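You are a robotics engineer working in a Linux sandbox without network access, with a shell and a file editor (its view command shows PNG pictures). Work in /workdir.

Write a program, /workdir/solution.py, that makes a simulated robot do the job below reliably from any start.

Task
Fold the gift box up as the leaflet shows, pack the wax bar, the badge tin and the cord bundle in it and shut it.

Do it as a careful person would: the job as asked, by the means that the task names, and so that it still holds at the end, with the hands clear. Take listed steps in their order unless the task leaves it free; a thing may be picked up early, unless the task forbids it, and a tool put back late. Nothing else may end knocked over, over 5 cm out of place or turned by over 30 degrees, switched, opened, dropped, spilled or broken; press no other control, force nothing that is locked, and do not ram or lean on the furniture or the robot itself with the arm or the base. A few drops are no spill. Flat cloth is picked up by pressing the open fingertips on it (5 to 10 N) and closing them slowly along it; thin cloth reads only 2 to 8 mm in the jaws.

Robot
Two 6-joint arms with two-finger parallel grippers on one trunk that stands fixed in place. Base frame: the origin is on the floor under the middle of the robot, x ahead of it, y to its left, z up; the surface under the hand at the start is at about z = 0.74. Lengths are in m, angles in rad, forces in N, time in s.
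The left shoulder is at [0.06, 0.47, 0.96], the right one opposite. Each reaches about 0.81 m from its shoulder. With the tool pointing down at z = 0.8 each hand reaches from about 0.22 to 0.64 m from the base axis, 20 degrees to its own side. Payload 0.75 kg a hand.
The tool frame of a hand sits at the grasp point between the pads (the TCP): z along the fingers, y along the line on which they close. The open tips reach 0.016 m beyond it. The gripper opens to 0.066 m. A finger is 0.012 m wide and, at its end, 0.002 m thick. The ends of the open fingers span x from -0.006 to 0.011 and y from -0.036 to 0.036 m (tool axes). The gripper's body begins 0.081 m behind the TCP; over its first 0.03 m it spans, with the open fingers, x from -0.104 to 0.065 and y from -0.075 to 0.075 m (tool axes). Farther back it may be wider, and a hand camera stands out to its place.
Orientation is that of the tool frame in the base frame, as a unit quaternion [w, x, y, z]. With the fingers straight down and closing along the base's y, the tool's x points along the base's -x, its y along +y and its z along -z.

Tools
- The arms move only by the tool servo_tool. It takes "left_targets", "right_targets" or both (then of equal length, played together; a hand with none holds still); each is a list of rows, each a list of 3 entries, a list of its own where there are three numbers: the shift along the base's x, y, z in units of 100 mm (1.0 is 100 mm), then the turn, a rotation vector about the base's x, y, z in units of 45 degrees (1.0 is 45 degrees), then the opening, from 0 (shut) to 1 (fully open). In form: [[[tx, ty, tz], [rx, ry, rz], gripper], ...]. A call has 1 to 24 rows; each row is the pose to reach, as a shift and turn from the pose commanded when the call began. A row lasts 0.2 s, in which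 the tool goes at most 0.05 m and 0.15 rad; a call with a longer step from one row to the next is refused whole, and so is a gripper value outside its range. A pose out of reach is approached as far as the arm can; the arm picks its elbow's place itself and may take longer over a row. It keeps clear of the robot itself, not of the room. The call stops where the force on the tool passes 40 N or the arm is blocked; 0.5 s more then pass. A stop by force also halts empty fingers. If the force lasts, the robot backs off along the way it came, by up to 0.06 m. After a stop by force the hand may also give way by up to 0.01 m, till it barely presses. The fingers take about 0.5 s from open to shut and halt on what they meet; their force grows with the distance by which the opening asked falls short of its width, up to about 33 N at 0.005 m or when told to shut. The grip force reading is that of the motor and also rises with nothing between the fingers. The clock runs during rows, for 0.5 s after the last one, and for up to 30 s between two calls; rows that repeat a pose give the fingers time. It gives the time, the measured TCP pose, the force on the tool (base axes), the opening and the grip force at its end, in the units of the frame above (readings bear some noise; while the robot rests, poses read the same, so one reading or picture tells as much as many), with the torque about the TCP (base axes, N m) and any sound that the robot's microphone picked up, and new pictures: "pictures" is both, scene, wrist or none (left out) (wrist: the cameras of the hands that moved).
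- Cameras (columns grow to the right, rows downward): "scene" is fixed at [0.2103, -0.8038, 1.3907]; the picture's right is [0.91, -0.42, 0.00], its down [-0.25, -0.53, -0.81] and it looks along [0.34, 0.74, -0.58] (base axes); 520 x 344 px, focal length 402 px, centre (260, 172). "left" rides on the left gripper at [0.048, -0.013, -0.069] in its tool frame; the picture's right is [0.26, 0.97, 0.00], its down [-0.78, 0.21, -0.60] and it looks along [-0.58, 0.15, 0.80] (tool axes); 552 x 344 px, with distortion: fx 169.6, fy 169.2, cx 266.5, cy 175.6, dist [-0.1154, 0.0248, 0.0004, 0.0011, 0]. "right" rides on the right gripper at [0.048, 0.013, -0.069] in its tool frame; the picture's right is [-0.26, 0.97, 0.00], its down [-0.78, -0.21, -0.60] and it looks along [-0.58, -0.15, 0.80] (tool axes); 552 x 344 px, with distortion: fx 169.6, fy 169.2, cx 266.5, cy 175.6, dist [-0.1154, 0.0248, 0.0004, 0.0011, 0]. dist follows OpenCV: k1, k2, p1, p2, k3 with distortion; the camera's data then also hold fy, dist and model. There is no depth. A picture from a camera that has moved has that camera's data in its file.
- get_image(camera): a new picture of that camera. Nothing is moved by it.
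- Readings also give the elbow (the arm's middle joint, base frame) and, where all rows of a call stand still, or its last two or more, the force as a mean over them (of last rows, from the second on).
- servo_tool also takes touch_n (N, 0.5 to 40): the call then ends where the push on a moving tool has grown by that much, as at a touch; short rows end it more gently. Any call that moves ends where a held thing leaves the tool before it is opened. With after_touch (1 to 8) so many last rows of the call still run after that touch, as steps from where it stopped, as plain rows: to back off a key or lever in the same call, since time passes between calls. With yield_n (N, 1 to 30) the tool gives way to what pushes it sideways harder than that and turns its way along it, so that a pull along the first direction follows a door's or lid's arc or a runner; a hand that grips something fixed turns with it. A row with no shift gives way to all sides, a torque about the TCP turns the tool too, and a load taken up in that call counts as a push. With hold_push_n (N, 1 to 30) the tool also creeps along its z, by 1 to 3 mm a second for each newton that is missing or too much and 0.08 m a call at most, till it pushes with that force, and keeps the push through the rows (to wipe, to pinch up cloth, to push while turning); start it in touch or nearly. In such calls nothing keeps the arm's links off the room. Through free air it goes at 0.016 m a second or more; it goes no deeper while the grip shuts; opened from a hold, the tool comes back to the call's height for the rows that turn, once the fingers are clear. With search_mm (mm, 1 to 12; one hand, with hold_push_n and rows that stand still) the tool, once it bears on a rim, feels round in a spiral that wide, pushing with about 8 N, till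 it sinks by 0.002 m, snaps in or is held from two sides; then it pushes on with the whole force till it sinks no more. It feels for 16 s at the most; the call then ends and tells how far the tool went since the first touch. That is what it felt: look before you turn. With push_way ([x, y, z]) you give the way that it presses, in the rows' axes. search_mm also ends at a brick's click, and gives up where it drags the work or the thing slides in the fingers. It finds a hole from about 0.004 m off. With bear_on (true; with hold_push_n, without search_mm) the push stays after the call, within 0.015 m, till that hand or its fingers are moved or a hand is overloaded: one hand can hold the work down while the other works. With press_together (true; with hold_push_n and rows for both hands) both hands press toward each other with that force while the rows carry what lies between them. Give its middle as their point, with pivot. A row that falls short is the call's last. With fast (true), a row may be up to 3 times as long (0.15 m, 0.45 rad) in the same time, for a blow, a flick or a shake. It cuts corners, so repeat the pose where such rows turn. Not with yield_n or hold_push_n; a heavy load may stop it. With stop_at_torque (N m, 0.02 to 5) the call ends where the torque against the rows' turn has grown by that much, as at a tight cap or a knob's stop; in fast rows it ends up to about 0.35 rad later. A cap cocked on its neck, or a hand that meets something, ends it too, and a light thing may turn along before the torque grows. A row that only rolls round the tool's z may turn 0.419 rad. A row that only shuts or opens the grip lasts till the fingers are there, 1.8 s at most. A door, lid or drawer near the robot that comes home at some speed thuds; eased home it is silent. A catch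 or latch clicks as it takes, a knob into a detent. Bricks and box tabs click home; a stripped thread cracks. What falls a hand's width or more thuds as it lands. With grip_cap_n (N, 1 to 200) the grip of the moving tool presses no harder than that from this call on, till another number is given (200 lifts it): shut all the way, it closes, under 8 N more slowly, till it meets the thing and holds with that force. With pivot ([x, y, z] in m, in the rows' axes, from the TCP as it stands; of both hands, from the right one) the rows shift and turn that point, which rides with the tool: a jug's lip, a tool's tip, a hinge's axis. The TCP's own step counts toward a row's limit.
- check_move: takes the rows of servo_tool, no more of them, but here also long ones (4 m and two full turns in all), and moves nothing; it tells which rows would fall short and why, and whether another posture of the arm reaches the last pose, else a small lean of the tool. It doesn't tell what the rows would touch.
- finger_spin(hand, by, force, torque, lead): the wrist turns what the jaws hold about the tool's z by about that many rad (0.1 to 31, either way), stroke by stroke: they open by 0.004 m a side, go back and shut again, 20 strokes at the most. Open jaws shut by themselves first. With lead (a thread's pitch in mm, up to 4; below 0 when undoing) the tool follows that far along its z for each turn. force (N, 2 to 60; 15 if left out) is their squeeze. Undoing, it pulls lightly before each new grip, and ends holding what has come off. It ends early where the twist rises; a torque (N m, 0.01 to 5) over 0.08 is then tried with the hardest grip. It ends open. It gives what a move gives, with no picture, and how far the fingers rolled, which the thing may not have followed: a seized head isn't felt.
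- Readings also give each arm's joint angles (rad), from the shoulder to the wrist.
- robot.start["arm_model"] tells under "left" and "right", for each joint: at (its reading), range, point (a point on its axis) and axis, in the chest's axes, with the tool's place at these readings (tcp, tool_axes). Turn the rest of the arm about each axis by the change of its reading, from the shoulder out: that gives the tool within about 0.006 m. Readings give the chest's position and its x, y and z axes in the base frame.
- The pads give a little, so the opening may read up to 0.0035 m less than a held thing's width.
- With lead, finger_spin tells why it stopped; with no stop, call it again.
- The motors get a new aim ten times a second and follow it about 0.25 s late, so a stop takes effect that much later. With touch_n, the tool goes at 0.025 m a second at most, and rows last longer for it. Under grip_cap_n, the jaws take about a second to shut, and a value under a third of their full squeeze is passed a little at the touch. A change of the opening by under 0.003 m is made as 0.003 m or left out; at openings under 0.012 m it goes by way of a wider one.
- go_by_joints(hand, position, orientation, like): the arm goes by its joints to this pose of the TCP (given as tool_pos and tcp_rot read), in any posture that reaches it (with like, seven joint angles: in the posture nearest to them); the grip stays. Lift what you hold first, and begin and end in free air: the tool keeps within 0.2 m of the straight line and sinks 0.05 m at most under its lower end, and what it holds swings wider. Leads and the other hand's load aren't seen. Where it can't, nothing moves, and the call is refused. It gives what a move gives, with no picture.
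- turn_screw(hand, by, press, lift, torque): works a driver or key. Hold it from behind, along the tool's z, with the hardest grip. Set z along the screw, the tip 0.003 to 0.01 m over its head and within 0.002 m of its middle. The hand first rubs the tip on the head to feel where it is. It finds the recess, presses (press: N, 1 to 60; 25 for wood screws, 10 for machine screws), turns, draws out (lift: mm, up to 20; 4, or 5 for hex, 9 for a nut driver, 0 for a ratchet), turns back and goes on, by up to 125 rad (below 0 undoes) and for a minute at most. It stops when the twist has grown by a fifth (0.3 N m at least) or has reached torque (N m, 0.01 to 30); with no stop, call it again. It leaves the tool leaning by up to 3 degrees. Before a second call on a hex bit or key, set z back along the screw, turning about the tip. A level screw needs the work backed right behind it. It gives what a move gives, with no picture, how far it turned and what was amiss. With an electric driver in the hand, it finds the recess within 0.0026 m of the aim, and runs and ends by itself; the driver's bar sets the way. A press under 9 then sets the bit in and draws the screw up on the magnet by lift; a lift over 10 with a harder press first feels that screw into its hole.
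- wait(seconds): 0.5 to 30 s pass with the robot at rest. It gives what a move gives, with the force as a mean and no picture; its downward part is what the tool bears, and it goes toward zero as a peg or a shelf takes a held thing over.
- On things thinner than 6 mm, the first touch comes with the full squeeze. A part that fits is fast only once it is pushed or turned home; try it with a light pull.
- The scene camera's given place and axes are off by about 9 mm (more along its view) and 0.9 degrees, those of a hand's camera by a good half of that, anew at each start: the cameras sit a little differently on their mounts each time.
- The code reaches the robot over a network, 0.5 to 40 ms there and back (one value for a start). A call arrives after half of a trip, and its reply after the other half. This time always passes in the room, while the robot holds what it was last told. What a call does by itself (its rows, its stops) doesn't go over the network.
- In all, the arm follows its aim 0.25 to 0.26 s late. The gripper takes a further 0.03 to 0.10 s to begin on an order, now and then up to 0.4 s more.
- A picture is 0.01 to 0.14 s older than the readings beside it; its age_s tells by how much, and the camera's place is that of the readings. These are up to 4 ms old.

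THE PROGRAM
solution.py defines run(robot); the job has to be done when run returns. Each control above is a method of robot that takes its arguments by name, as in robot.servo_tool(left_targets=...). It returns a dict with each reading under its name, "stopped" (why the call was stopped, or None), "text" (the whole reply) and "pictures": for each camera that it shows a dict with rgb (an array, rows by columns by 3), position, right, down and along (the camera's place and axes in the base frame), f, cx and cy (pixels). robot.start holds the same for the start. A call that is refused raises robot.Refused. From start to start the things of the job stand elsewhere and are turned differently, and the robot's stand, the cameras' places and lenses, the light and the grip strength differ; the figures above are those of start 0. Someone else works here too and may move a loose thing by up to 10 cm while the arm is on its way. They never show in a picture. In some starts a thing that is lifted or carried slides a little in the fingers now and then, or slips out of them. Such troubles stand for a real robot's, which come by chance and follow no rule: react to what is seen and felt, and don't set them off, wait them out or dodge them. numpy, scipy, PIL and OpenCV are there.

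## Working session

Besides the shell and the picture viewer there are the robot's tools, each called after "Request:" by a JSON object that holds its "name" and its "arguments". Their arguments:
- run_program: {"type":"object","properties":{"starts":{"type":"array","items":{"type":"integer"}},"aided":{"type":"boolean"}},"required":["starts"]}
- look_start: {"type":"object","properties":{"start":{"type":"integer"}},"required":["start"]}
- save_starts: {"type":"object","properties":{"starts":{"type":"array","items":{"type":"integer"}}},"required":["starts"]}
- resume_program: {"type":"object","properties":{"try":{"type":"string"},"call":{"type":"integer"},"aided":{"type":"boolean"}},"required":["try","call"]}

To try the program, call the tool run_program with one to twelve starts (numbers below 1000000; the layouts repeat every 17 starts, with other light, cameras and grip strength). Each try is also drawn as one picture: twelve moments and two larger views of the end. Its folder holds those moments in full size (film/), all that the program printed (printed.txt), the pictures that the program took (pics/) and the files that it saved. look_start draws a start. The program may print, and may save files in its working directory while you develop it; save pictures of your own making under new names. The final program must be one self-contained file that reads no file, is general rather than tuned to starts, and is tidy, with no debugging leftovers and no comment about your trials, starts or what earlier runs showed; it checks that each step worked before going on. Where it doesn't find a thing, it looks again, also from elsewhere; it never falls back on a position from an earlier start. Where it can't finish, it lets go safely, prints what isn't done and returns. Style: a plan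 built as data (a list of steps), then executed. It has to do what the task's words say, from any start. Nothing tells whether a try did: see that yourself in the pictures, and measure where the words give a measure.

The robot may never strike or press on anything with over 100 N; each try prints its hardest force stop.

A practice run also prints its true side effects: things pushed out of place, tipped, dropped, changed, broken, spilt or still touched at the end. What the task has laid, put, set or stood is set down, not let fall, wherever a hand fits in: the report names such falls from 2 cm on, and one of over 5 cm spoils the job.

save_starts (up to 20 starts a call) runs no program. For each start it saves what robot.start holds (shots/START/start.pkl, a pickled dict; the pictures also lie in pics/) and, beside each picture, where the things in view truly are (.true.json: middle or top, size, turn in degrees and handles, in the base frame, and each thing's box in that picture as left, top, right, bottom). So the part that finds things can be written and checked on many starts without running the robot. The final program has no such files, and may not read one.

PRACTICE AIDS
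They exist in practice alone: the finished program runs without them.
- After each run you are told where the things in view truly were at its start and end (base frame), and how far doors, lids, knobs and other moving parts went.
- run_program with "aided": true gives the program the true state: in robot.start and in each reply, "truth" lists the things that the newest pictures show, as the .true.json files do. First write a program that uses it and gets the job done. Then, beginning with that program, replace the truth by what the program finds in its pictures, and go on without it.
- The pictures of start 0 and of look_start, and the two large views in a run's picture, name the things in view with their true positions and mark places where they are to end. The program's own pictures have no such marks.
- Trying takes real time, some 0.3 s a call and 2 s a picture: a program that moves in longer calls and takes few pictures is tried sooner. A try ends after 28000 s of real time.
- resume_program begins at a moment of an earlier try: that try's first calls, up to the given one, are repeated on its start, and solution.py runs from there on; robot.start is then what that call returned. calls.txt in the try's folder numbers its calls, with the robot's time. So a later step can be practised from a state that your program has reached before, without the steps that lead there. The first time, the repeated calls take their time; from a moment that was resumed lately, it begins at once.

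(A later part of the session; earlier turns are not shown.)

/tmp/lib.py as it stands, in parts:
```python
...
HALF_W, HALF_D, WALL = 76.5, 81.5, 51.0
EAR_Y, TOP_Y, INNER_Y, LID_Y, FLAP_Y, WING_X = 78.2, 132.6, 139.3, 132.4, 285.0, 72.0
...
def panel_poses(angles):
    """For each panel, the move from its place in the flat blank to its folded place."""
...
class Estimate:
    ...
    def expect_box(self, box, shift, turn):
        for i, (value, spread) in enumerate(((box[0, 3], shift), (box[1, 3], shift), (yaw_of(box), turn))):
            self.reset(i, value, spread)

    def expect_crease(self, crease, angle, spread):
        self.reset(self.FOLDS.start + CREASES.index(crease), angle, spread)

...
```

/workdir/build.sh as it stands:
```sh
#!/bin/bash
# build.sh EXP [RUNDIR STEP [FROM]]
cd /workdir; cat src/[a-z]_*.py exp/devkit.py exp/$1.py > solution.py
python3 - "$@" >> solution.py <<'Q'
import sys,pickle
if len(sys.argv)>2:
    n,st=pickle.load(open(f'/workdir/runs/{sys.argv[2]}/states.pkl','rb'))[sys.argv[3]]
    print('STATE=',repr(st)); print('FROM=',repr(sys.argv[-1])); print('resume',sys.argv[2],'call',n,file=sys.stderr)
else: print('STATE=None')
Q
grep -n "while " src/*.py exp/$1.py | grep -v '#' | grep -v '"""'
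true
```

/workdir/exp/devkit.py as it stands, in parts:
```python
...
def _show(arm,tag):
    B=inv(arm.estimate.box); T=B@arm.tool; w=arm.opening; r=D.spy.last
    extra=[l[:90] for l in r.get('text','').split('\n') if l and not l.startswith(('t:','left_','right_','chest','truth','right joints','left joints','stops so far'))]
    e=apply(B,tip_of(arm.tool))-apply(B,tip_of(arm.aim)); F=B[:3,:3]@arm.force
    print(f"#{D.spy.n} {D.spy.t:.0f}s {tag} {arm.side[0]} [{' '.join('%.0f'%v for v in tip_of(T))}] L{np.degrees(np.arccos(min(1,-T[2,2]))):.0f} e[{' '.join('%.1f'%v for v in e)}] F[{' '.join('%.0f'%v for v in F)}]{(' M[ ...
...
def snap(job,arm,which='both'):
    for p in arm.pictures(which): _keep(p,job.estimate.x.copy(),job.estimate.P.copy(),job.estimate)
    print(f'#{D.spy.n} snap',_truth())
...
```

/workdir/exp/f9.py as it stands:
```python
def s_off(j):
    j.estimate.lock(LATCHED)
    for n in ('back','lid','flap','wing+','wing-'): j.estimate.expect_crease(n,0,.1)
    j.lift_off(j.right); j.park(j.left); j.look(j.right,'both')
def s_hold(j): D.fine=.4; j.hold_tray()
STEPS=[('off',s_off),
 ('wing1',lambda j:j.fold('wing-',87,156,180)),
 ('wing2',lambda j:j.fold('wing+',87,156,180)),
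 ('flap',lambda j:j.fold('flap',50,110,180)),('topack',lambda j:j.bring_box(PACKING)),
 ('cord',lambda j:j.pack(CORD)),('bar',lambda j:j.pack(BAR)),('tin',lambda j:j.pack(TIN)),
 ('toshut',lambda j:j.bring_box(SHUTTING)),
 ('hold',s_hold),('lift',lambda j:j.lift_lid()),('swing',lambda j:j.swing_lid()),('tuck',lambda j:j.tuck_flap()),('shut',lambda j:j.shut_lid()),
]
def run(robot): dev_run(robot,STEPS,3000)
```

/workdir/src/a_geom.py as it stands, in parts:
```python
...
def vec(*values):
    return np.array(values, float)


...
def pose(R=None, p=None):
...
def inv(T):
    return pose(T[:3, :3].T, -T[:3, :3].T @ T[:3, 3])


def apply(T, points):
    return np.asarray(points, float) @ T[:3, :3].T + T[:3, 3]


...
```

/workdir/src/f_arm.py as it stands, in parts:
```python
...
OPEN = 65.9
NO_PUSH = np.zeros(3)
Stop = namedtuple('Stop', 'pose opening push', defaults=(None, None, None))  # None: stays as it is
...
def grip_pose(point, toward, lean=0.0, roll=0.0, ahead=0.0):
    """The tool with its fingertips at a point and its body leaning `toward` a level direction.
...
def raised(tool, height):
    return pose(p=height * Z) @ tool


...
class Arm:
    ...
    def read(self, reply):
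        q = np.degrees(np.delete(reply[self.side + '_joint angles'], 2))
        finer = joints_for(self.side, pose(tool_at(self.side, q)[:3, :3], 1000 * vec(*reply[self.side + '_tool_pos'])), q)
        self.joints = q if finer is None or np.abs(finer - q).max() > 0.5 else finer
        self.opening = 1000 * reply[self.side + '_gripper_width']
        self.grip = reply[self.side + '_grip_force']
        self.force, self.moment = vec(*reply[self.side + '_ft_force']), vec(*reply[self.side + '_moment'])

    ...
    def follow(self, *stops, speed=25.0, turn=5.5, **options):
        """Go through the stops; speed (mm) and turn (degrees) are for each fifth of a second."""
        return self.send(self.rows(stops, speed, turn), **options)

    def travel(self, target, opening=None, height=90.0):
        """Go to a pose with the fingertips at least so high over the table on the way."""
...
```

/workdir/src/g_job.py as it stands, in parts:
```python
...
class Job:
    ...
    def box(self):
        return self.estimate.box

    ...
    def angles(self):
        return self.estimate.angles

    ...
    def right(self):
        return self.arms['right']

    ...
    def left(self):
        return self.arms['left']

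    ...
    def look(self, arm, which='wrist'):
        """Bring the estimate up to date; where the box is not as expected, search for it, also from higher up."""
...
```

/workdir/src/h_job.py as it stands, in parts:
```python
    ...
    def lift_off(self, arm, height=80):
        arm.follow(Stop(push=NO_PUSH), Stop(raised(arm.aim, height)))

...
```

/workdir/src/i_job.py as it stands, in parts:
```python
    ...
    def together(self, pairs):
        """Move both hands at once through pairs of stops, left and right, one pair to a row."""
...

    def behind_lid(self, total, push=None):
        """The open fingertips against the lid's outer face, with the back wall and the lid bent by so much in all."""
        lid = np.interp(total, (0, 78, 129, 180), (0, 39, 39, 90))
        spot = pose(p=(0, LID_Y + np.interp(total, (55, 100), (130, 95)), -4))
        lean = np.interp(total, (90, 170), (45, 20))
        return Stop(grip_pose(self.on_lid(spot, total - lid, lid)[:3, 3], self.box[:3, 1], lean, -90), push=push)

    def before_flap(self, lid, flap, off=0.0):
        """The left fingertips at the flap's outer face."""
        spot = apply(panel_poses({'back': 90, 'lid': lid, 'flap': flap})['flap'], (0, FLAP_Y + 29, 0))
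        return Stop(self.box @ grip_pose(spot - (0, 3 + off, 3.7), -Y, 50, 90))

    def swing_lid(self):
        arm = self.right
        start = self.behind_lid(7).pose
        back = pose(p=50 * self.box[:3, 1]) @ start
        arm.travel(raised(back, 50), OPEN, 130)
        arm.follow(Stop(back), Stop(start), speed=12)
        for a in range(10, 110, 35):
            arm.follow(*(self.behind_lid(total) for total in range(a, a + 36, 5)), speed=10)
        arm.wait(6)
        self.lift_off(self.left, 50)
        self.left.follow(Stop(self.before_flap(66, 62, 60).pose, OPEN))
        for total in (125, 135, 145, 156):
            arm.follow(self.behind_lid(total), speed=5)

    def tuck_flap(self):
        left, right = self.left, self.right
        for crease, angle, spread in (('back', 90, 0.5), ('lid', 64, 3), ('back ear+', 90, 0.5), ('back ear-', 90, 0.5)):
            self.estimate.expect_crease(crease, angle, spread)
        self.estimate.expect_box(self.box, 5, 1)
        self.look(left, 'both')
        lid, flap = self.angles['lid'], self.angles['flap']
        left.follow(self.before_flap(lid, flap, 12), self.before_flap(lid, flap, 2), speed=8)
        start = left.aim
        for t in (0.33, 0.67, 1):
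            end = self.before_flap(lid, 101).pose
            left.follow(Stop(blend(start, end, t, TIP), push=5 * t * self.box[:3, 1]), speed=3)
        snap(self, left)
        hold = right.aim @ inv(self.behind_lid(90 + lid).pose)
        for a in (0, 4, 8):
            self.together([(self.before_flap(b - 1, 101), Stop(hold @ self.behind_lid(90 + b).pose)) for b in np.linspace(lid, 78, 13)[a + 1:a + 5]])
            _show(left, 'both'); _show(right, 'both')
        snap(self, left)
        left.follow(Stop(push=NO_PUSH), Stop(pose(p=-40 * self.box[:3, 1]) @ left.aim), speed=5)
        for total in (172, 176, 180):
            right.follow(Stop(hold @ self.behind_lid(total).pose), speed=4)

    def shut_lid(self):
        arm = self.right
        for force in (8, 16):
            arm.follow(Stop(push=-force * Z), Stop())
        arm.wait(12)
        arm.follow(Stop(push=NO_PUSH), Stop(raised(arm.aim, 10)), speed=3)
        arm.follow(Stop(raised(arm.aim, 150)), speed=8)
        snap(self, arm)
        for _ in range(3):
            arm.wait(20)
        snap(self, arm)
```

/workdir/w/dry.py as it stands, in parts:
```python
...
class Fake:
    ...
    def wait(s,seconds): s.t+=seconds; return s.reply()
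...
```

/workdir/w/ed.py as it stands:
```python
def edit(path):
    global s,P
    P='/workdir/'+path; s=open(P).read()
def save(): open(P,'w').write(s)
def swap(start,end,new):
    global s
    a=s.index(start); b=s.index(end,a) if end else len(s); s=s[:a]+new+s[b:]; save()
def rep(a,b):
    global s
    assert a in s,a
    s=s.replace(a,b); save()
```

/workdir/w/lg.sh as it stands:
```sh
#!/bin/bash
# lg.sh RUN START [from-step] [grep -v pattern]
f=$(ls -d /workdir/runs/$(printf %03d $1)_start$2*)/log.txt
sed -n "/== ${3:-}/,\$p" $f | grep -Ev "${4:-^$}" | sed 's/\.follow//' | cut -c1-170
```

```bash
cd /workdir && w/lg.sh 43 3 wing2 'travel|pry|wait|level|drag_box|pick|lower' | sed -n '1,/== topack/p' | grep -v 'look s' | cut -c1-130;  w/lg.sh 43 3 swing 'travel' | cut -c1-170
```

```text
== wing2 at call 509
#511 look r 58/1/1 moved[ 0.5  0.4 -0.1] err[-5.2 -0.6  0.2] 
#512 1048s carry_box r [-77 -1 28] L0 e[-0.3 -1.3 2.7] F[-0 -1 1] w50.1/0 | 313,-83,174 
#513 1048s carry_box r [-76 -0 26] L0 e[0.8 -0.5 0.7] F[1 3 2] w1.8/30 | 313,-83,174 
#514 1050s carry_box r [-161 -12 27] L0 e[-0.4 1.3 1.4] F[7 9 1] w1.8/30 | 398,-83,177 tilt0 z2 
#515 1052s carry_box r [-78 2 76] L1 e[-1.5 1.8 -5.3] F[0 -1 -2] w49.8/0 | 398,-83,177 
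#516 look r 56/1/0 moved[ 0.7 -0.7 -0. ] err[-4.9 -0.2 -0.1] 
#518 look r 97/2/1 moved[-0.3  0.2  0.1] err[-5.1 -0.  -0. ] 
#519 1057s carry_box r [76 -0 25] L0 e[-0.9 -0.5 -0.1] F[-1 -1 2] w49.8/0 | 398,-83,177 
#520 1058s carry_box r [76 -1 25] L0 e[-0.8 -0.5 -0.8] F[-1 1 5] w1.8/30 | 400,-83,177 
#521 1060s carry_box r [-8 -1 27] L0 e[-0.9 1.1 0.6] F[5 6 1] w1.8/30 | 484,-81,-180 tilt1 z2 
#522 1062s carry_box r [75 2 80] L0 e[-1.9 1.7 -0.8] F[1 -0 -4] w49.8/0 | 484,-81,-180 
#523 look r 104/2/1 moved[ 0.8 -0.8  0. ] err[-4.8 -1.2 -0.4] 
#525 look r 145/0/2 moved[ 0.1 -0.6 -0. ] err[-4.7 -1.8 -0.4] 
#527 look r 85/10/1 moved[-0.5  0.2 -0. ] err[-5.2 -1.5 -0.5] 
#552 look r 147/1/2 moved[8.4 2.9 0.5] err[-5.8 -1.7 -0.9] w+=20(24)
#554 look r 124/9/0 moved[-0.1  0.   0. ] err[-5.9 -1.6 -0.9] w+=21(24)
#568 look r 148/1/2 moved[10.2  3.9  1.2] err[-5.7 -2.7 -0.7] w+=32(33)
#569 1157s bend r [106 211 69] L45 e[0.7 1.6 -1.4] F[-2 -1 3] w44.1/0 | 503,-73,-178 
#570 1160s bend r [80 208 26] L45 e[-2.3 -1.3 1.0] F[4 2 3] w44.1/0 | 503,-73,-178 
#571 1162s bend r [91 211 20] L45 e[0.4 1.5 0.6] F[-0 1 6] w3.0/30 | 507,-72,-177 w+=34
#572 1167s bend r [66 208 36] L1 e[-6.4 -0.7 5.8] F[4 2 8] w2.1/30 | 507,-70,-177 w+=86
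#573 1170s bend r [49 209 32] L28 e[-8.6 -0.3 5.8] F[3 1 10] w1.8/31 | 508,-71,-178 w+=117
#575 1179s bend r [77 209 35] L16 e[-2.1 -0.4 5.6] F[-4 -2 6] w1.8/30 | 508,-72,-179 w+=74
#576 1181s bend r [79 208 85] L15 e[-0.7 -0.9 0.9] F[1 1 -4] w39.9/0 | 508,-72,-179 w+=68
#578 look r 114/1/0 moved[-2.4  0.7 -0.2] err[-5.1 -2.8  0. ] w+=67(68)
#579 1186s squash r [87 209 31] L23 e[2.3 0.1 0.3] F[4 2 3] w39.9/0 | 508,-72,-179 
#580 1188s squash r [86 208 31] L23 e[1.2 -0.6 0.3] F[5 2 2] w1.8/30 | 508,-73,-179 w+=67
#582 1196s squash r [51 209 25] L41 e[0.8 -0.3 0.7] F[12 4 9] w1.8/30 | 507,-72,-178 w+=132
#583 1199s squash r [37 210 12] L21 e[-2.4 0.7 -6.1] F[-6 -1 1] w17.1/1 | 512,-71,-178 w+=152
#584 1202s squash r [32 210 10] L2 e[2.4 0.7 -4.9] F[-5 -2 1] w27.0/1 | 512,-71,-178 w+=161
#585 1203s squash r [32 210 10] L2 e[2.4 0.6 -5.1] F[-5 -4 1] w27.0/1 | 512,-71,-178 
#587 1208s squash r [32 210 11] L2 e[2.5 0.7 -4.8] F[-4 -2 2] w26.7/0 | 512,-71,-178 
#589 1216s squash r [60 210 32] L0 e[0.3 1.5 -1.5] F[-6 -2 -3] w26.7/0 | 515,-71,-176 w+=96
#590 1217s squash r [58 209 82] L0 e[-1.5 0.3 -2.0] F[1 0 -3] w39.6/0 | 515,-71,-176 
#592 look r 104/2/2 moved[-2.1  2.4  2.6] err[-6.2 -1.3 -0.4] w+=92(96)
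#593 1222s carry_box r [77 -1 25] L0 e[1.0 -0.8 -0.4] F[-0 1 3] w50.4/0 | 515,-71,-176 
#594 1223s carry_box r [78 -1 24] L0 e[1.8 -1.3 -1.2] F[1 -0 4] w1.8/30 | 514,-70,-176 
#595 1224s carry_box r [106 3 25] L0 e[-2.2 1.4 -1.7] F[-7 -7 -3] w1.8/30 | 486,-82,-179 
#596 1226s carry_box r [77 1 80] L0 e[0.2 1.4 -1.3] F[-0 1 -3] w50.4/0 | 485,-83,-180 
#597 look r 98/2/1 moved[-0.1 -0.8 -0. ] err[-6.2 -1.   0.1] w+=91(96)
#599 look r 116/0/2 moved[-0.1 -0.4  0.1] err[-6.2 -1.4  0.2] w+=95(96)
== flap at call 599
#601 look r 85/6/4 moved[ 0.1 -0.9  0. ] err[-6.1 -2.3  0.2] 
#603 look r 57/0/0 moved[ 0.  -0.1  0. ] err[-6.1 -2.3  0.2] 
#625 look r 86/4/1 moved[0.3 3.6 0.3] err[-6.8 -2.7 -0.5] flap=22(22)
#627 look r 57/-0/0 moved[ 0.   0.2 -0. ] err[-6.8 -2.5 -0.6] 
#643 look r 86/0/2 moved[1.1 7.8 0.5] err[-7.6 -3.7 -0.1] flap=30(30)
#644 1326s bend r [-1 319 71] L45 e[-1.5 0.2 0.4] F[6 -2 2] w43.5/0 | 488,-70,-179 
#645 1328s bend r [1 296 24] L45 e[1.2 0.7 -0.5] F[-5 1 -5] w43.5/0 | 488,-70,-179 
#646 1330s bend r [-2 302 21] L45 e[-1.9 -1.7 1.0] F[6 -2 3] w1.8/30 | 486,-66,-178 flap=44
#647 1335s bend r [-2 286 30] L0 e[-1.7 0.8 -0.4] F[5 2 3] w1.8/30 | 490,-71,-179 flap=89
#648 1338s bend r [-2 275 29] L20 e[-2.0 0.1 0.1] F[4 3 7] w1.8/30 | 490,-71,-179 flap=109
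#650 1347s bend r [1 297 27] L25 e[0.8 0.1 -0.5] F[-2 -1 4] w1.8/30 | 484,-71,-179 flap=65
#651 1349s bend r [-1 298 83] L25 e[-1.2 0.4 -0.2] F[0 -0 -4] w39.9/0 | 484,-71,-179 flap=64
#653 look r 75/22/1 REJECTED moved[0. 0. 0.] err[-3.8  5.3 -0.1] 
#654 look r 83/8/8 moved[-2.8  2.2 -0. ] err[-9.1 -1.1 -0.1] w+=101(96) w-=89(90)
#654 look r 83/8/8 moved[-2.8  2.2 -0. ] err[-9.1 -1.1 -0.1] w+=101(96) w-=89(90)
#654 look r 83/8/9 moved[-3.4  2.7 -0. ] err[-8.8 -1.3 -0.1] w+=101(96) w-=89(90)
#654 look r 83/8/9 moved[-2.8  2.6 -0. ] err[-9.1 -1.3 -0. ] w+=101(96) w-=89(90)
== topack at call 654
== swing at call 742
#746 1532s swing_lid r [0 262 14] L45 e[0.5 -0.4 -0.6] F[3 1 3] w66.0/0 | 343,-18,177 
#747 1535s swing_lid r [-1 226 111] L45 e[-1.4 1.3 1.7] F[0 0 -5] w66.0/0 | 343,-18,177 lid=25.8
#748 1539s swing_lid r [-2 147 141] L45 e[-1.6 2.2 -1.4] F[4 5 -0] w66.0/0 | 343,-18,177 be+=84.9 lid=36.8 be-=85.7
#749 1542s swing_lid r [-0 60 139] L37 e[-0.4 1.7 -0.6] F[3 7 0] w66.0/0 | 343,-18,177 be+=88.5 back=76.4
#750 1549s wait r [-1 59 139] L37 e[-1.2 0.5 -0.4] F[3 5 1] w66.0/0 | 343,-18,177 back=78.9 lid=33.8
#751 1550s lift_off l [12 -29 71] L25 e[-0.1 0.5 -1.5] F[0 1 -4] w43.5/0 | 343,-17,177 lid=33.3
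#752 1552s swing_lid l [-0 -145 92] L50 e[-0.3 -0.4 -1.6] F[-5 3 -3] w66.0/0 | 343,-17,177 be-=88.8
#753 1554s swing_lid r [-1 36 133] L34 e[-1.1 1.1 -0.4] F[3 7 1] w66.0/0 | 343,-17,177 be+=89.5 back=89.1 lid=32.6 be-=89.5
#754 1555s swing_lid r [-2 20 124] L31 e[-1.8 1.7 0.9] F[4 7 1] w66.0/0 | 343,-14,177 be+=90.0 back=90.5 lid=40.1 be-=90.0
#755 1556s swing_lid r [-2 8 113] L28 e[-2.2 0.9 1.3] F[3 7 1] w66.0/0 | 344,-14,177 lid=50.0
#756 1558s swing_lid r [-2 -3 98] L25 e[-2.0 0.2 2.3] F[3 7 1] w66.0/0 | 344,-14,177 lid=60.8
== tuck at call 756
#757 look s 225/6/2 moved[ 0.   1.2 -0.5] err[-6.4 -5.1 -0.9] lid=61(61) w+=99(96)
#757 look l 68/5/3 moved[0.7 4.4 0.1] err[-5.6 -0.7 -0.8] lid=62(61) w+=99(96)
#758 1561s tuck_flap l [-1 -84 105] L50 e[-0.6 -1.1 0.9] F[5 -3 2] w66.0/0 | 344,-14,177 flap=64.0
#759 1562s tuck_flap l [-1 -79 101] L50 e[-0.8 -1.4 0.7] F[3 -5 1] w66.0/0 | 344,-14,177 flap=72.7
#760 1563s tuck_flap l [-1 -73 97] L50 e[-1.2 -0.8 0.5] F[3 -5 3] w66.0/0 | 344,-14,177 lid=61.2 flap=85.6
#761 1564s tuck_flap l [-0 -65 96] L50 e[-0.1 1.1 3.0] F[4 -6 3] w66.0/0 | 344,-14,177 back=86.8 lid=65.7 flap=94.7
#762 snap | 344,-14,177 back=86.2 lid=66.4 flap=93.7
#763 1566s both l [0 -67 83] L50 e[0.2 2.0 1.7] F[-1 -0 2] w66.0/0 | 343,-16,177 back=85.3 w+=95.5 lid=72.9 flap=89.8
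#763 1566s both r [-1 -0 90] L23 e[-1.6 1.0 1.5] F[3 6 1] w66.0/0 | 343,-16,177 
#764 1567s both l [-0 -70 71] L50 e[-0.3 1.5 2.6] F[0 -1 4] w66.0/0 | 343,-17,177 back=86.0 lid=77.6 flap=87.3
#764 1567s both r [-1 -4 82] L21 e[-1.3 0.3 1.9] F[4 8 3] w66.0/0 | 343,-17,177 
#765 1569s both l [-5 -75 56] L50 e[-5.1 -2.6 1.7] F[-1 -4 3] w66.0/0 | 343,-17,177 fe+=90.7 back=90.5 front=90.2 lid=72.6 flap=93.8
#765 1569s both r [-1 -8 83] L20 e[-1.5 -1.2 11.0] F[6 14 12] w66.0/0 | 343,-17,177 
#766 snap | 343,-17,177 
#767 1572s tuck_flap l [-0 -113 53] L50 e[-0.2 -0.5 -0.8] F[-3 3 -4] w66.0/0 | 344,-16,177 s+=88.7 fe+=89.7 front=89.5 flap=91.2
#768 1573s tuck_flap r [-4 -14 83] L21 e[-4.0 -5.4 17.4] F[6 10 14] w66.0/0 | 346,-12,176 
#769 1574s tuck_flap r [-4 -16 83] L21 e[-4.3 -7.1 23.9] F[3 11 21] w66.0/0 | 346,-9,176 flap=90.7
#770 1574s tuck_flap r [-3 -17 63] L20 e[-3.3 -6.7 10.6] F[1 1 7] w66.0/0 | 346,-11,176 lid=85.4 flap=41.9
== shut at call 770
#771 1576s shut_lid r [-3 -16 61] L20 e[-3.0 -6.5 8.9] F[-2 -1 10] w65.7/0 | 346,-11,176 back=89.8 lid=87.1 flap=29.0
#772 1576s shut_lid r [-2 -15 59] L20 e[-2.8 -5.5 6.9] F[-4 -5 18] w65.4/0 | 346,-11,176 back=88.4 lid=89.7 flap=11.0
#773 1589s wait r [-2 -14 59] L20 e[-2.5 -4.3 6.6] F[-3 -3 17] w65.7/0 | 345,-11,176 back=87.5 front=90.5 lid=90.8 flap=6.6
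#774 1591s shut_lid r [-2 -12 65] L19 e[-2.0 -2.1 2.8] F[-2 -2 -3] w66.0/0 | 345,-11,176 back=87.1 front=89.5 lid=87.4 flap=24.4
#775 1595s shut_lid r [-0 -9 212] L19 e[-0.9 0.6 -0.2] F[-0 1 -3] w66.0/0 | 346,-11,176 be+=86.6 lid=56.1 flap=31.6
#776 snap | 346,-11,176 
#777 1616s wait r [-0 -11 219] L19 e[-0.5 -1.5 6.9] F[-0 -1 -2] w66.0/0 | 346,-11,176 
#778 1637s wait r [0 -12 222] L20 e[-0.2 -2.6 9.6] F[-1 -1 -1] w66.0/0 | 346,-11,176 
#779 1657s wait r [1 -13 222] L20 e[0.2 -2.8 10.1] F[-2 -3 -0] w66.0/0 | 346,-11,176 
#780 snap | 346,-11,176 
END call 780 real 473s s+=89 be+=87 fe+=90 back=87 front=90 rim=80 inner=99 w+=95 s-=89 lid=56 be-=90 flap=32 w-=90 fe-=90
```

```bash
cd /workdir && cat > /tmp/e.py <<'E'
exec(open('w/ed.py').read())
edit('src/i_job.py')
swap("    def before_flap(","    def swing_lid",
'''    def before_flap(self, lid, flap, off=0.0, lift=0.0):
        """The left fingertips at the flap's outer face, never as low as the rim."""
        _, y, z = apply(panel_poses({'back': 90, 'lid': lid, 'flap': flap})['flap'], (0, FLAP_Y + 31, -off))
        return self.box @ grip_pose((0, y - 3, max(z - 3.7 + lift, 59.5)), -Y, 50, 90)

''')
rep("self.before_flap(66, 62, 60).pose","pose(p=-60 * self.box[:3, 1]) @ self.before_flap(64, 62)")
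swap("        left.follow(self.before_flap(lid, flap, 12)","    def shut_lid",
'''        offset, inward = right.aim @ inv(self.behind_lid(90 + lid).pose), self.box[:3, 1]

        def pair(lid, flap, load, lift):
            return (Stop(self.before_flap(lid, flap, 0, lift), push=load * (5 * inward + 2 * Z)),
                    Stop(offset @ self.behind_lid(90 + lid).pose, push=-load * (4 * inward + 5 * Z)))
        left.follow(Stop(self.before_flap(lid, flap, 14)), Stop(self.before_flap(lid, flap, 2)), speed=8)
        for part in np.split(np.linspace(0, 1, 15), 3):
            self.together([pair(lid, flap + t * (114 - flap), t, 6 * t) for t in part])
            _show(left, 'in'); _show(right, 'in')
        snap(self, left)
        for part in np.split(np.linspace(0, 1, 20), 4):
            self.together([pair(lid + t * (79 - lid), 114, 1, 6 + 3 * t) for t in part])
            _show(left, 'down'); _show(right, 'down')
        snap(self, left)
        left.follow(Stop(push=NO_PUSH), Stop(pose(p=-40 * inward) @ left.aim), speed=5)
        for total in (172, 176, 180):
            right.follow(Stop(offset @ self.behind_lid(total).pose, push=-5 * Z), speed=4)

''')
E
python3 /tmp/e.py; sed -i "s/('tuck',lambda j:j.tuck_flap())/('tuck',lambda j:(setattr(D,'fine',.4),j.tuck_flap()))/" exp/f9.py; ./build.sh f9 043_start3 tuck;  timeout 280 python3 w/dry.py 3 | grep -E 'END|FAIL|close'
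```

```text
END call 781 real 0s s+=89 be+=90 fe+=90 back=90 front=90 rim=80 inner=99 w+=96 s-=89 lid=61 be-=90 flap=63 w-=90 fe-=90
close: {('other', 761): 8, ('other', 762): 8, ('other', 763): 8, ('other', 766): 7, ('other', 767): 7, ('other', 768): 7}resume 043_start3 call 756
```

Request:
{"name": "resume_program", "arguments": {"try": "043_start3", "call": 756, "aided": true}}

```text
start 3: the program ran to its end; ended at 1662 s after 25 calls; force stops 0; side effects: gift box flap is still touched; picture: runs/044_start3/film.png
truly, at the start (base frame, m): gift box middle [0.429, -0.108, 0.741], turned -167.0 degrees; wax bar middle [0.587, 0.271, 0.749], turned 76.0 degrees; gift box inside top [0.43, -0.11, 0.743], turned -167.0 degrees; badge tin middle [0.638, 0.165, 0.749], turned 11.0 degrees; cord bundle middle [0.559, 0.081, 0.749], turned -19.0 degrees; gift box right side middle [0.33, -0.13, 0.741], turned to -0.0 degrees (shut 90.0, open 0.0); gift box right back ear middle [0.353, -0.234, 0.741], turned to 0.0 degrees (shut 90.0, open 0.0); gift box right front ear middle [0.306, -0.025, 0.741], turned to -0.0 degrees (shut 90.0, open 0.0); gift box back wall middle [0.453, -0.213, 0.741], turned to -0.0 degrees (shut 90.0, open 0.0); gift box front wall middle [0.406, -0.003, 0.741], turned to -0.0 degrees (shut 90.0, open 0.0); gift box wall top middle [0.399, 0.025, 0.741], turned to -0.0 degrees (shut 90.0, open 0.0); gift box inner wall middle [0.393, 0.053, 0.741], turned to 0.0 degrees (shut 90.0, open 0.0); gift box right lid wing middle [0.386, -0.335, 0.741], turned to 0.0 degrees (shut 90.0, open 0.0); gift box left side middle [0.529, -0.086, 0.741], turned to -0.0 degrees (shut 90.0, open 0.0); gift box lid middle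 [0.475, -0.312, 0.741], turned to 0.0 degrees (shut 90.0, open 0.0); gift box left back ear middle [0.552, -0.19, 0.741], turned to 0.0 degrees (shut 90.0, open 0.0)
truly, at the end (base frame, m): gift box middle [0.346, -0.013, 0.741], turned 177.0 degrees; gift box inside top [0.346, -0.015, 0.743], turned 177.0 degrees; gift box lid flap middle [0.351, 0.071, 0.814], turned to 35.9 degrees (shut 90.0, open 0.0); gift box wall top middle [0.351, 0.065, 0.793], turned to 80.0 degrees (shut 90.0, open 0.0); gift box front wall middle [0.351, 0.068, 0.767], turned to 89.5 degrees (shut 90.0, open 0.0); gift box lid middle [0.345, -0.023, 0.808], turned to 81.9 degrees (shut 90.0, open 0.0); gift box right lid wing middle [0.276, -0.012, 0.789], turned to 95.1 degrees (shut 90.0, open 0.0); gift box left lid wing middle [0.417, -0.02, 0.789], turned to 90.5 degrees (shut 90.0, open 0.0); gift box right side middle [0.269, -0.009, 0.767], turned to 89.1 degrees (shut 90.0, open 0.0); gift box left side middle [0.423, -0.018, 0.767], turned to 89.3 degrees (shut 90.0, open 0.0); gift box back wall middle [0.341, -0.096, 0.767], turned to 86.6 degrees (shut 90.0, open 0.0)
truly, parts that move: gift box right side turns from 90 (shut) to 0 (open) degrees: -0 at the start, -0 to 89.8 on the way, 89.1 at the end; gift box right back ear turns from 90 (shut) to 0 (open) degrees: 0 at the start, 0 to 90.1 on the way, 89.4 at the end; gift box right front ear turns from 90 (shut) to 0 (open) degrees: -0 at the start, -0 to -0 on the way, -0 at the end; gift box back wall turns from 90 (shut) to 0 (open) degrees: -0 at the start, -0.3 to 90.6 on the way, 86.6 at the end; gift box front wall turns from 90 (shut) to 0 (open) degrees: -0 at the start, -0 to 90.5 on the way, 89.5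 at the end; gift box wall top turns from 90 (shut) to 0 (open) degrees: -0 at the start, -0 to 80 on the way, 80 at the end; gift box inner wall turns from 90 (shut) to 0 (open) degrees: 0 at the start, 0 to 99.2 on the way, 99.1 at the end; gift box right lid wing turns from 90 (shut) to 0 (open) degrees: 0 at the start, 0 to 161 on the way, 95.1 at the end
#781 snap | 346,-13,177 
END call 781 real 100s s+=89 be+=89 fe+=90 back=87 front=90 rim=80 inner=99 w+=95 s-=89 lid=82 be-=90 flap=36 w-=90 fe-=90
```

```bash
cd /workdir && w/lg.sh 44 3 tuck 'travel' | cut -c1-170; python3 - <<'E'
import cv2,numpy as np
ims=[cv2.imread(f'/workdir/runs/044_start3/my_{n}_{c}.png') for n,c in ((757,'left'),(762,'left'),(767,'left'),(762,'scene'))]
ims[3]=cv2.resize(ims[3][60:260,100:421],(552,344))
cv2.imwrite('/workdir/w/a.png',np.vstack([np.hstack(ims[:2]),np.hstack(ims[2:])]))
E
```

```text
== tuck at call 756
#757 look s 219/5/2 moved[-0.   1.4 -0.5] err[-6.4 -5.  -0.8] lid=61(61) w+=99(96)
#757 look l 69/5/3 moved[0.9 4.2 0.1] err[-5.5 -0.8 -0.8] lid=62(61) w+=99(96)
#758 1561s tuck_flap l [-1 -84 105] L50 e[-0.7 0.0 0.4] F[4 -3 3] w66.0/0 | 344,-14,177 flap=64.2
#759 1562s in l [-1 -78 100] L50 e[-1.2 -0.6 1.5] F[4 -4 3] w66.0/0 | 344,-14,177 lid=61.4 flap=74.0
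#759 1562s in r [-2 3 97] L25 e[-2.1 -0.1 1.4] F[3 5 1] w66.0/0 | 344,-14,177 
#760 1564s in l [-2 -70 97] L50 e[-2.1 -0.5 1.9] F[5 -6 2] w66.0/0 | 344,-14,177 flap=89.8
#760 1564s in r [-2 2 97] L25 e[-2.1 -0.3 1.2] F[-0 4 2] w66.0/0 | 344,-14,177 
#761 1565s in l [-3 -61 99] L51 e[-2.9 -0.7 4.0] F[4 -7 1] w66.0/0 | 343,-16,177 back=84.7 lid=69.7 be-=89.2 flap=92.0
#761 1565s in r [-2 1 96] L25 e[-2.1 -1.3 0.5] F[0 5 4] w66.0/0 | 343,-16,177 
#762 snap | 343,-16,177 
#763 1568s down l [-1 -61 91] L51 e[-1.4 1.0 4.3] F[-2 -1 2] w66.0/0 | 342,-20,177 back=85.3 lid=73.4 flap=83.4
#763 1568s down r [-0 2 90] L23 e[-0.9 1.6 -1.2] F[3 8 2] w66.0/0 | 342,-20,177 
#764 1569s down l [-1 -65 80] L50 e[-1.2 -0.3 2.8] F[0 -3 3] w66.0/0 | 342,-20,177 back=86.0 w+=95.1 lid=77.5 flap=82.8
#764 1569s down r [-0 -1 82] L22 e[-0.8 1.5 -2.0] F[4 8 2] w66.0/0 | 342,-20,177 
#765 1571s down l [-6 -70 71] L50 e[-6.2 -4.1 4.8] F[1 -6 6] w66.0/0 | 342,-20,177 back=89.5 lid=74.1 flap=86.8
#765 1571s down r [-1 -5 82] L21 e[-1.1 0.5 5.0] F[5 13 10] w66.0/0 | 342,-20,177 
#766 1572s down l [-8 -73 61] L50 e[-7.7 -7.3 1.8] F[1 -10 6] w66.0/0 | 342,-20,177 back=90.6 front=90.5 lid=72.9 be-=90.1 flap=89.2
#766 1572s down r [-0 -6 82] L20 e[-1.0 1.4 12.1] F[8 21 19] w66.0/1 | 342,-20,177 
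#767 snap | 342,-20,177 
#768 1576s tuck_flap l [1 -106 58] L50 e[1.1 -0.3 -1.7] F[-4 3 -5] w66.0/0 | 345,-16,177 back=90.1 front=89.5 lid=80.0 flap=63.9
#769 1577s tuck_flap r [-0 -9 65] L19 e[-0.6 -0.6 -0.3] F[3 5 4] w66.0/0 | 345,-16,177 lid=84.0 flap=52.2
#770 1578s tuck_flap r [-0 -10 61] L19 e[-0.6 -0.6 2.6] F[2 5 8] w66.0/0 | 345,-16,177 s+=89.0 back=90.5 lid=86.0 flap=36.1
#771 1579s tuck_flap r [-0 -11 59] L19 e[-0.9 -1.3 7.2] F[3 6 13] w66.0/0 | 345,-15,177 lid=87.3 flap=18.0
== shut at call 771
#772 1580s shut_lid r [-0 -12 58] L19 e[-1.0 -2.2 6.4] F[2 5 13] w66.0/0 | 345,-14,177 lid=87.7 flap=12.5
#773 1580s shut_lid r [-0 -12 58] L19 e[-0.8 -2.2 6.1] F[1 3 16] w65.7/0 | 345,-14,177 flap=11.2
#774 1593s wait r [-0 -12 58] L19 e[-0.7 -2.3 5.9] F[0 2 18] w65.7/0 | 345,-14,177 front=90.2 flap=10.4
#775 1595s shut_lid r [-1 -12 64] L19 e[-2.0 -2.2 1.5] F[-2 -2 -3] w66.0/0 | 346,-13,177 be+=89.6 back=89.6 front=89.5 lid=85.7 flap=27.7
#776 1599s shut_lid r [-1 -10 212] L19 e[-1.3 -0.2 -0.1] F[-1 1 -4] w66.0/0 | 346,-13,177 back=86.7 lid=82.9 flap=35.7
#777 snap | 346,-13,177 
#778 1620s wait r [0 -12 218] L19 e[-0.5 -2.1 6.3] F[-2 -2 0] w66.0/0 | 346,-13,177 lid=82.4
#779 1641s wait r [1 -12 221] L20 e[0.0 -2.4 9.1] F[-2 -1 -1] w66.0/0 | 346,-13,177 lid=82.0
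#780 1661s wait r [1 -13 223] L20 e[0.3 -2.9 10.6] F[-0 -2 0] w66.0/0 | 346,-13,177 
#781 snap | 346,-13,177 
END call 781 real 100s s+=89 be+=89 fe+=90 back=87 front=90 rim=80 inner=99 w+=95 s-=89 lid=82 be-=90 flap=36 w-=90 fe-=90
```

View /workdir/w/a.png

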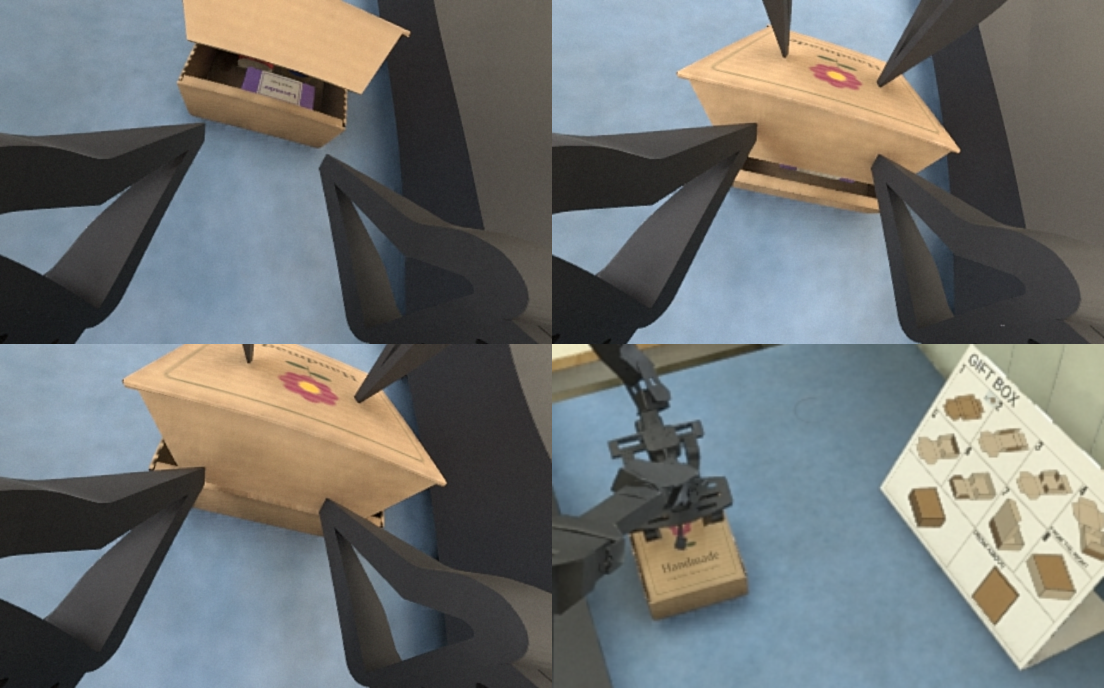

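```bash
cd /workdir && cat > /tmp/e.py <<'E'
exec(open('w/ed.py').read())
edit('src/i_job.py')
swap("    def behind_lid(","    def shut_lid",
'''    def behind_lid(self, total, push=None):
        """One right fingertip on the lid's outer face; once the lid is over the tray, the other backs the back wall."""
        lid = np.interp(total, (0, 78, 129, 190), (0, 39, 39, 100))
        tip = apply(panel_poses({'back': total - lid, 'lid': lid})['lid'], (0, LID_Y + np.interp(total, (55, 110), (130, 50)), -1))
        _, behind, below = vec(0, HALF_D, 43) - tip
        lean = np.degrees(np.arctan2(-below, max(behind, -below)))
        opening = np.hypot(behind, below) if total > 140 else np.interp(total, (20, 60), (14, 57))
        return Stop(self.box @ grip_pose(tip, Y, lean if total > 140 else 45, 180, -opening / 2), opening, push)

    def before_flap(self, lid, flap, off=0.0):
        """The left fingertips at the flap's outer face, never as low as the rim."""
        _, y, z = apply(panel_poses({'back': 90, 'lid': lid, 'flap': flap})['flap'], (0, FLAP_Y + 31, -off))
        return self.box @ grip_pose((0, y - 3, max(z - 3.7, 59.5)), -Y, 50, 90)

    def swing_lid(self):
        arm = self.right
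        start = self.behind_lid(9)
        back = pose(p=50 * self.box[:3, 1]) @ start.pose
        arm.travel(raised(back, 50), start.opening, 130)
        arm.follow(Stop(back), start, speed=12)
        for a in range(10, 110, 35):
            arm.follow(*(self.behind_lid(total) for total in range(a, a + 36, 5)), speed=10)
        arm.wait(6)
        self.lift_off(self.left, 50)
        self.left.follow(Stop(pose(p=-55 * self.box[:3, 1]) @ self.before_flap(64, 62), OPEN))
        for total in (125, 135, 145, 155):
            arm.follow(self.behind_lid(total - 5), self.behind_lid(total), speed=3)

    def tuck_flap(self):
        left, right = self.left, self.right
        for crease, angle in (('back', 90), ('back ear+', 90), ('back ear-', 90)):
            self.estimate.expect_crease(crease, angle, 0.5)
        for _ in range(2):
            right.follow(self.behind_lid(155), speed=3)
            self.estimate.expect_crease('lid', 64, 3.5)
            self.estimate.expect_box(self.box, 4, 1)
            self.look(left, 'both')
        lid, flap = self.angles['lid'], self.angles['flap']
        ahead, inward = 155 - lid, self.box[:3, 1]

        def pair(lid, flap, load):
            return Stop(self.before_flap(lid, flap), push=6 * load * inward), self.behind_lid(lid + ahead, -load * (4 * inward + 2 * Z))
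        left.follow(Stop(self.before_flap(lid, flap, 14)), Stop(self.before_flap(lid, flap, 2)), speed=8)
        for part in np.split(np.linspace(0, 1, 15), 3):
            self.together([pair(lid, flap + t * (111 - flap), t) for t in part])
            _show(left, 'in'); _show(right, 'in')
        snap(self, left)
        for part in np.split(np.linspace(0, 1, 20), 4):
            self.together([pair(lid + t * (81 - lid), 111, 1) for t in part])
            _show(left, 'down'); _show(right, 'down')
        snap(self, left)
        left.follow(Stop(push=NO_PUSH), Stop(pose(p=-60 * inward) @ left.aim), speed=5)
        for total in (174, 177, 180):
            right.follow(self.behind_lid(total, -8 * Z), speed=4)

''')
rep("for force in (8, 16):","for force in (14, 20):")
E
python3 /tmp/e.py; sed -i "s/('swing',lambda j:j.swing_lid())/('swing',lambda j:(setattr(D,'fine',.4),j.swing_lid()))/" exp/f9.py; ./build.sh f9 043_start3 swing;  timeout 280 python3 w/dry.py 3 | grep -E 'END|FAIL|close'
```

```text
END call 784 real 0s s+=89 be+=82 fe+=90 back=11 front=90 rim=80 inner=99 w+=96 s-=89 lid=11 be-=84 flap=63 w-=90 fe-=90
close: {}resume 043_start3 call 742
```

```bash
cd /workdir && ls runs | tail -3 && tail -c 300 solution.py | tail -2 | cut -c1-200; grep -c "Stop(self.box @ grip_pose(tip, Y, lean if" solution.py
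```

```text
042_start3
043_start3
044_start3
xcc\xcd\x8c\x05wing+\x94G@W\xf333333\x8c\x05side-\x94G@VY\x99\x99\x99\x99\x9a\x8c\x03lid\x94G@&\x99\x99\x99\x99\x99\x9a\x8c\tback ear-\x94G@T\xf9\x99\x99\x99\x99\x9a\x8c\x04flap\x94G@O\x80\x00\x00\x00
FROM= 'swing'
1
```

Request:
{"name": "resume_program", "arguments": {"try": "043_start3", "call": 742, "aided": true}}

```text
start 3: the program ran to its end; ended at 1590 s after 30 calls; force stops 0; side effects: gift box lid is still touched; picture: runs/045_start3/film.png
truly, at the start (base frame, m): gift box middle [0.429, -0.108, 0.741], turned -167.0 degrees; wax bar middle [0.587, 0.271, 0.749], turned 76.0 degrees; gift box inside top [0.43, -0.11, 0.743], turned -167.0 degrees; badge tin middle [0.638, 0.165, 0.749], turned 11.0 degrees; cord bundle middle [0.559, 0.081, 0.749], turned -19.0 degrees; gift box right side middle [0.33, -0.13, 0.741], turned to -0.0 degrees (shut 90.0, open 0.0); gift box right back ear middle [0.353, -0.234, 0.741], turned to 0.0 degrees (shut 90.0, open 0.0); gift box right front ear middle [0.306, -0.025, 0.741], turned to -0.0 degrees (shut 90.0, open 0.0); gift box back wall middle [0.453, -0.213, 0.741], turned to -0.0 degrees (shut 90.0, open 0.0); gift box front wall middle [0.406, -0.003, 0.741], turned to -0.0 degrees (shut 90.0, open 0.0); gift box wall top middle [0.399, 0.025, 0.741], turned to -0.0 degrees (shut 90.0, open 0.0); gift box inner wall middle [0.393, 0.053, 0.741], turned to 0.0 degrees (shut 90.0, open 0.0); gift box right lid wing middle [0.386, -0.335, 0.741], turned to 0.0 degrees (shut 90.0, open 0.0); gift box left side middle [0.529, -0.086, 0.741], turned to -0.0 degrees (shut 90.0, open 0.0); gift box lid middle [0.475, -0.312, 0.741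], turned to 0.0 degrees (shut 90.0, open 0.0); gift box left back ear middle [0.552, -0.19, 0.741], turned to 0.0 degrees (shut 90.0, open 0.0)
truly, at the end (base frame, m): gift box middle [0.338, 0.193, 0.741], turned -177.0 degrees; wax bar middle [0.322, 0.223, 0.752], turned 3.0 degrees; gift box inside top [0.338, 0.191, 0.743], turned -177.0 degrees; badge tin middle [0.305, 0.158, 0.752], turned 18.0 degrees; cord bundle middle [0.362, 0.162, 0.752], turned 92.0 degrees; gift box wall top middle [0.334, 0.271, 0.793], turned to 79.9 degrees (shut 90.0, open 0.0); gift box lid middle [0.345, 0.048, 0.836], turned to 55.0 degrees (shut 90.0, open 0.0); gift box front wall middle [0.334, 0.275, 0.767], turned to 89.5 degrees (shut 90.0, open 0.0); gift box inner wall middle [0.334, 0.267, 0.768], turned to 99.2 degrees (shut 90.0, open 0.0); gift box right front ear middle [0.286, 0.268, 0.768], turned to 89.9 degrees (shut 90.0, open 0.0); gift box left lid wing middle [0.416, 0.07, 0.843], turned to 90.8 degrees (shut 90.0, open 0.0); gift box back wall middle [0.343, 0.088, 0.751], turned to 22.6 degrees (shut 90.0, open 0.0); gift box right lid wing middle [0.274, 0.063, 0.843], turned to 95.7 degrees (shut 90.0, open 0.0); gift box left back ear middle [0.39, 0.115, 0.767], turned to 84.8 degrees (shut 90.0, open 0.0); gift box lid flap middle [0.345, 0.047, 0.924], turned to 62.4 degrees (shut 90.0, open 0.0); gift box right back ear middle [0.293, 0.109, 0.768], turned to 84.2 degrees (shut 90.0, open 0.0)
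truly, parts that move: gift box right side turns from 90 (shut) to 0 (open) degrees: -0 at the start, -0 to 89.8 on the way, 88.6 at the end; gift box right back ear turns from 90 (shut) to 0 (open) degrees: 0 at the start, 0 to 97.9 on the way, 84.2 at the end; gift box right front ear turns from 90 (shut) to 0 (open) degrees: -0 at the start, -0 to 89.9 on the way, 89.9 at the end; gift box back wall turns from 90 (shut) to 0 (open) degrees: -0 at the start, -0.3 to 39.1 on the way, 22.6 at the end; gift box front wall turns from 90 (shut) to 0 (open) degrees: -0 at the start, -0 to 89.5 on the way, 89.5 at the end; gift box wall top turns from 90 (shut) to 0 (open) degrees: -0 at the start, -0 to 79.9 on the way, 79.9 at the end; gift box inner wall turns from 90 (shut) to 0 (open) degrees: 0 at the start, 0 to 99.2 on the way, 99.2 at the end; gift box right lid wing turns from 90 (shut) to 0 (open) degrees: 0 at the start, 0 to 161 on the way, 95.7 at the end
FAILED Refused('row 1 steps farther than a row can; nothing moved') [('<lambda>', 1782), ('tuck_flap', 1633), ('together', 1557), ('g', 1671), ('call', 68), ('_answer', 54)]
END call 772 real 85s s+=89 be+=84 fe+=90 back=23 front=90 rim=80 inner=99 w+=96 s-=89 lid=55 be-=85 flap=62 w-=91 fe-=90
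```

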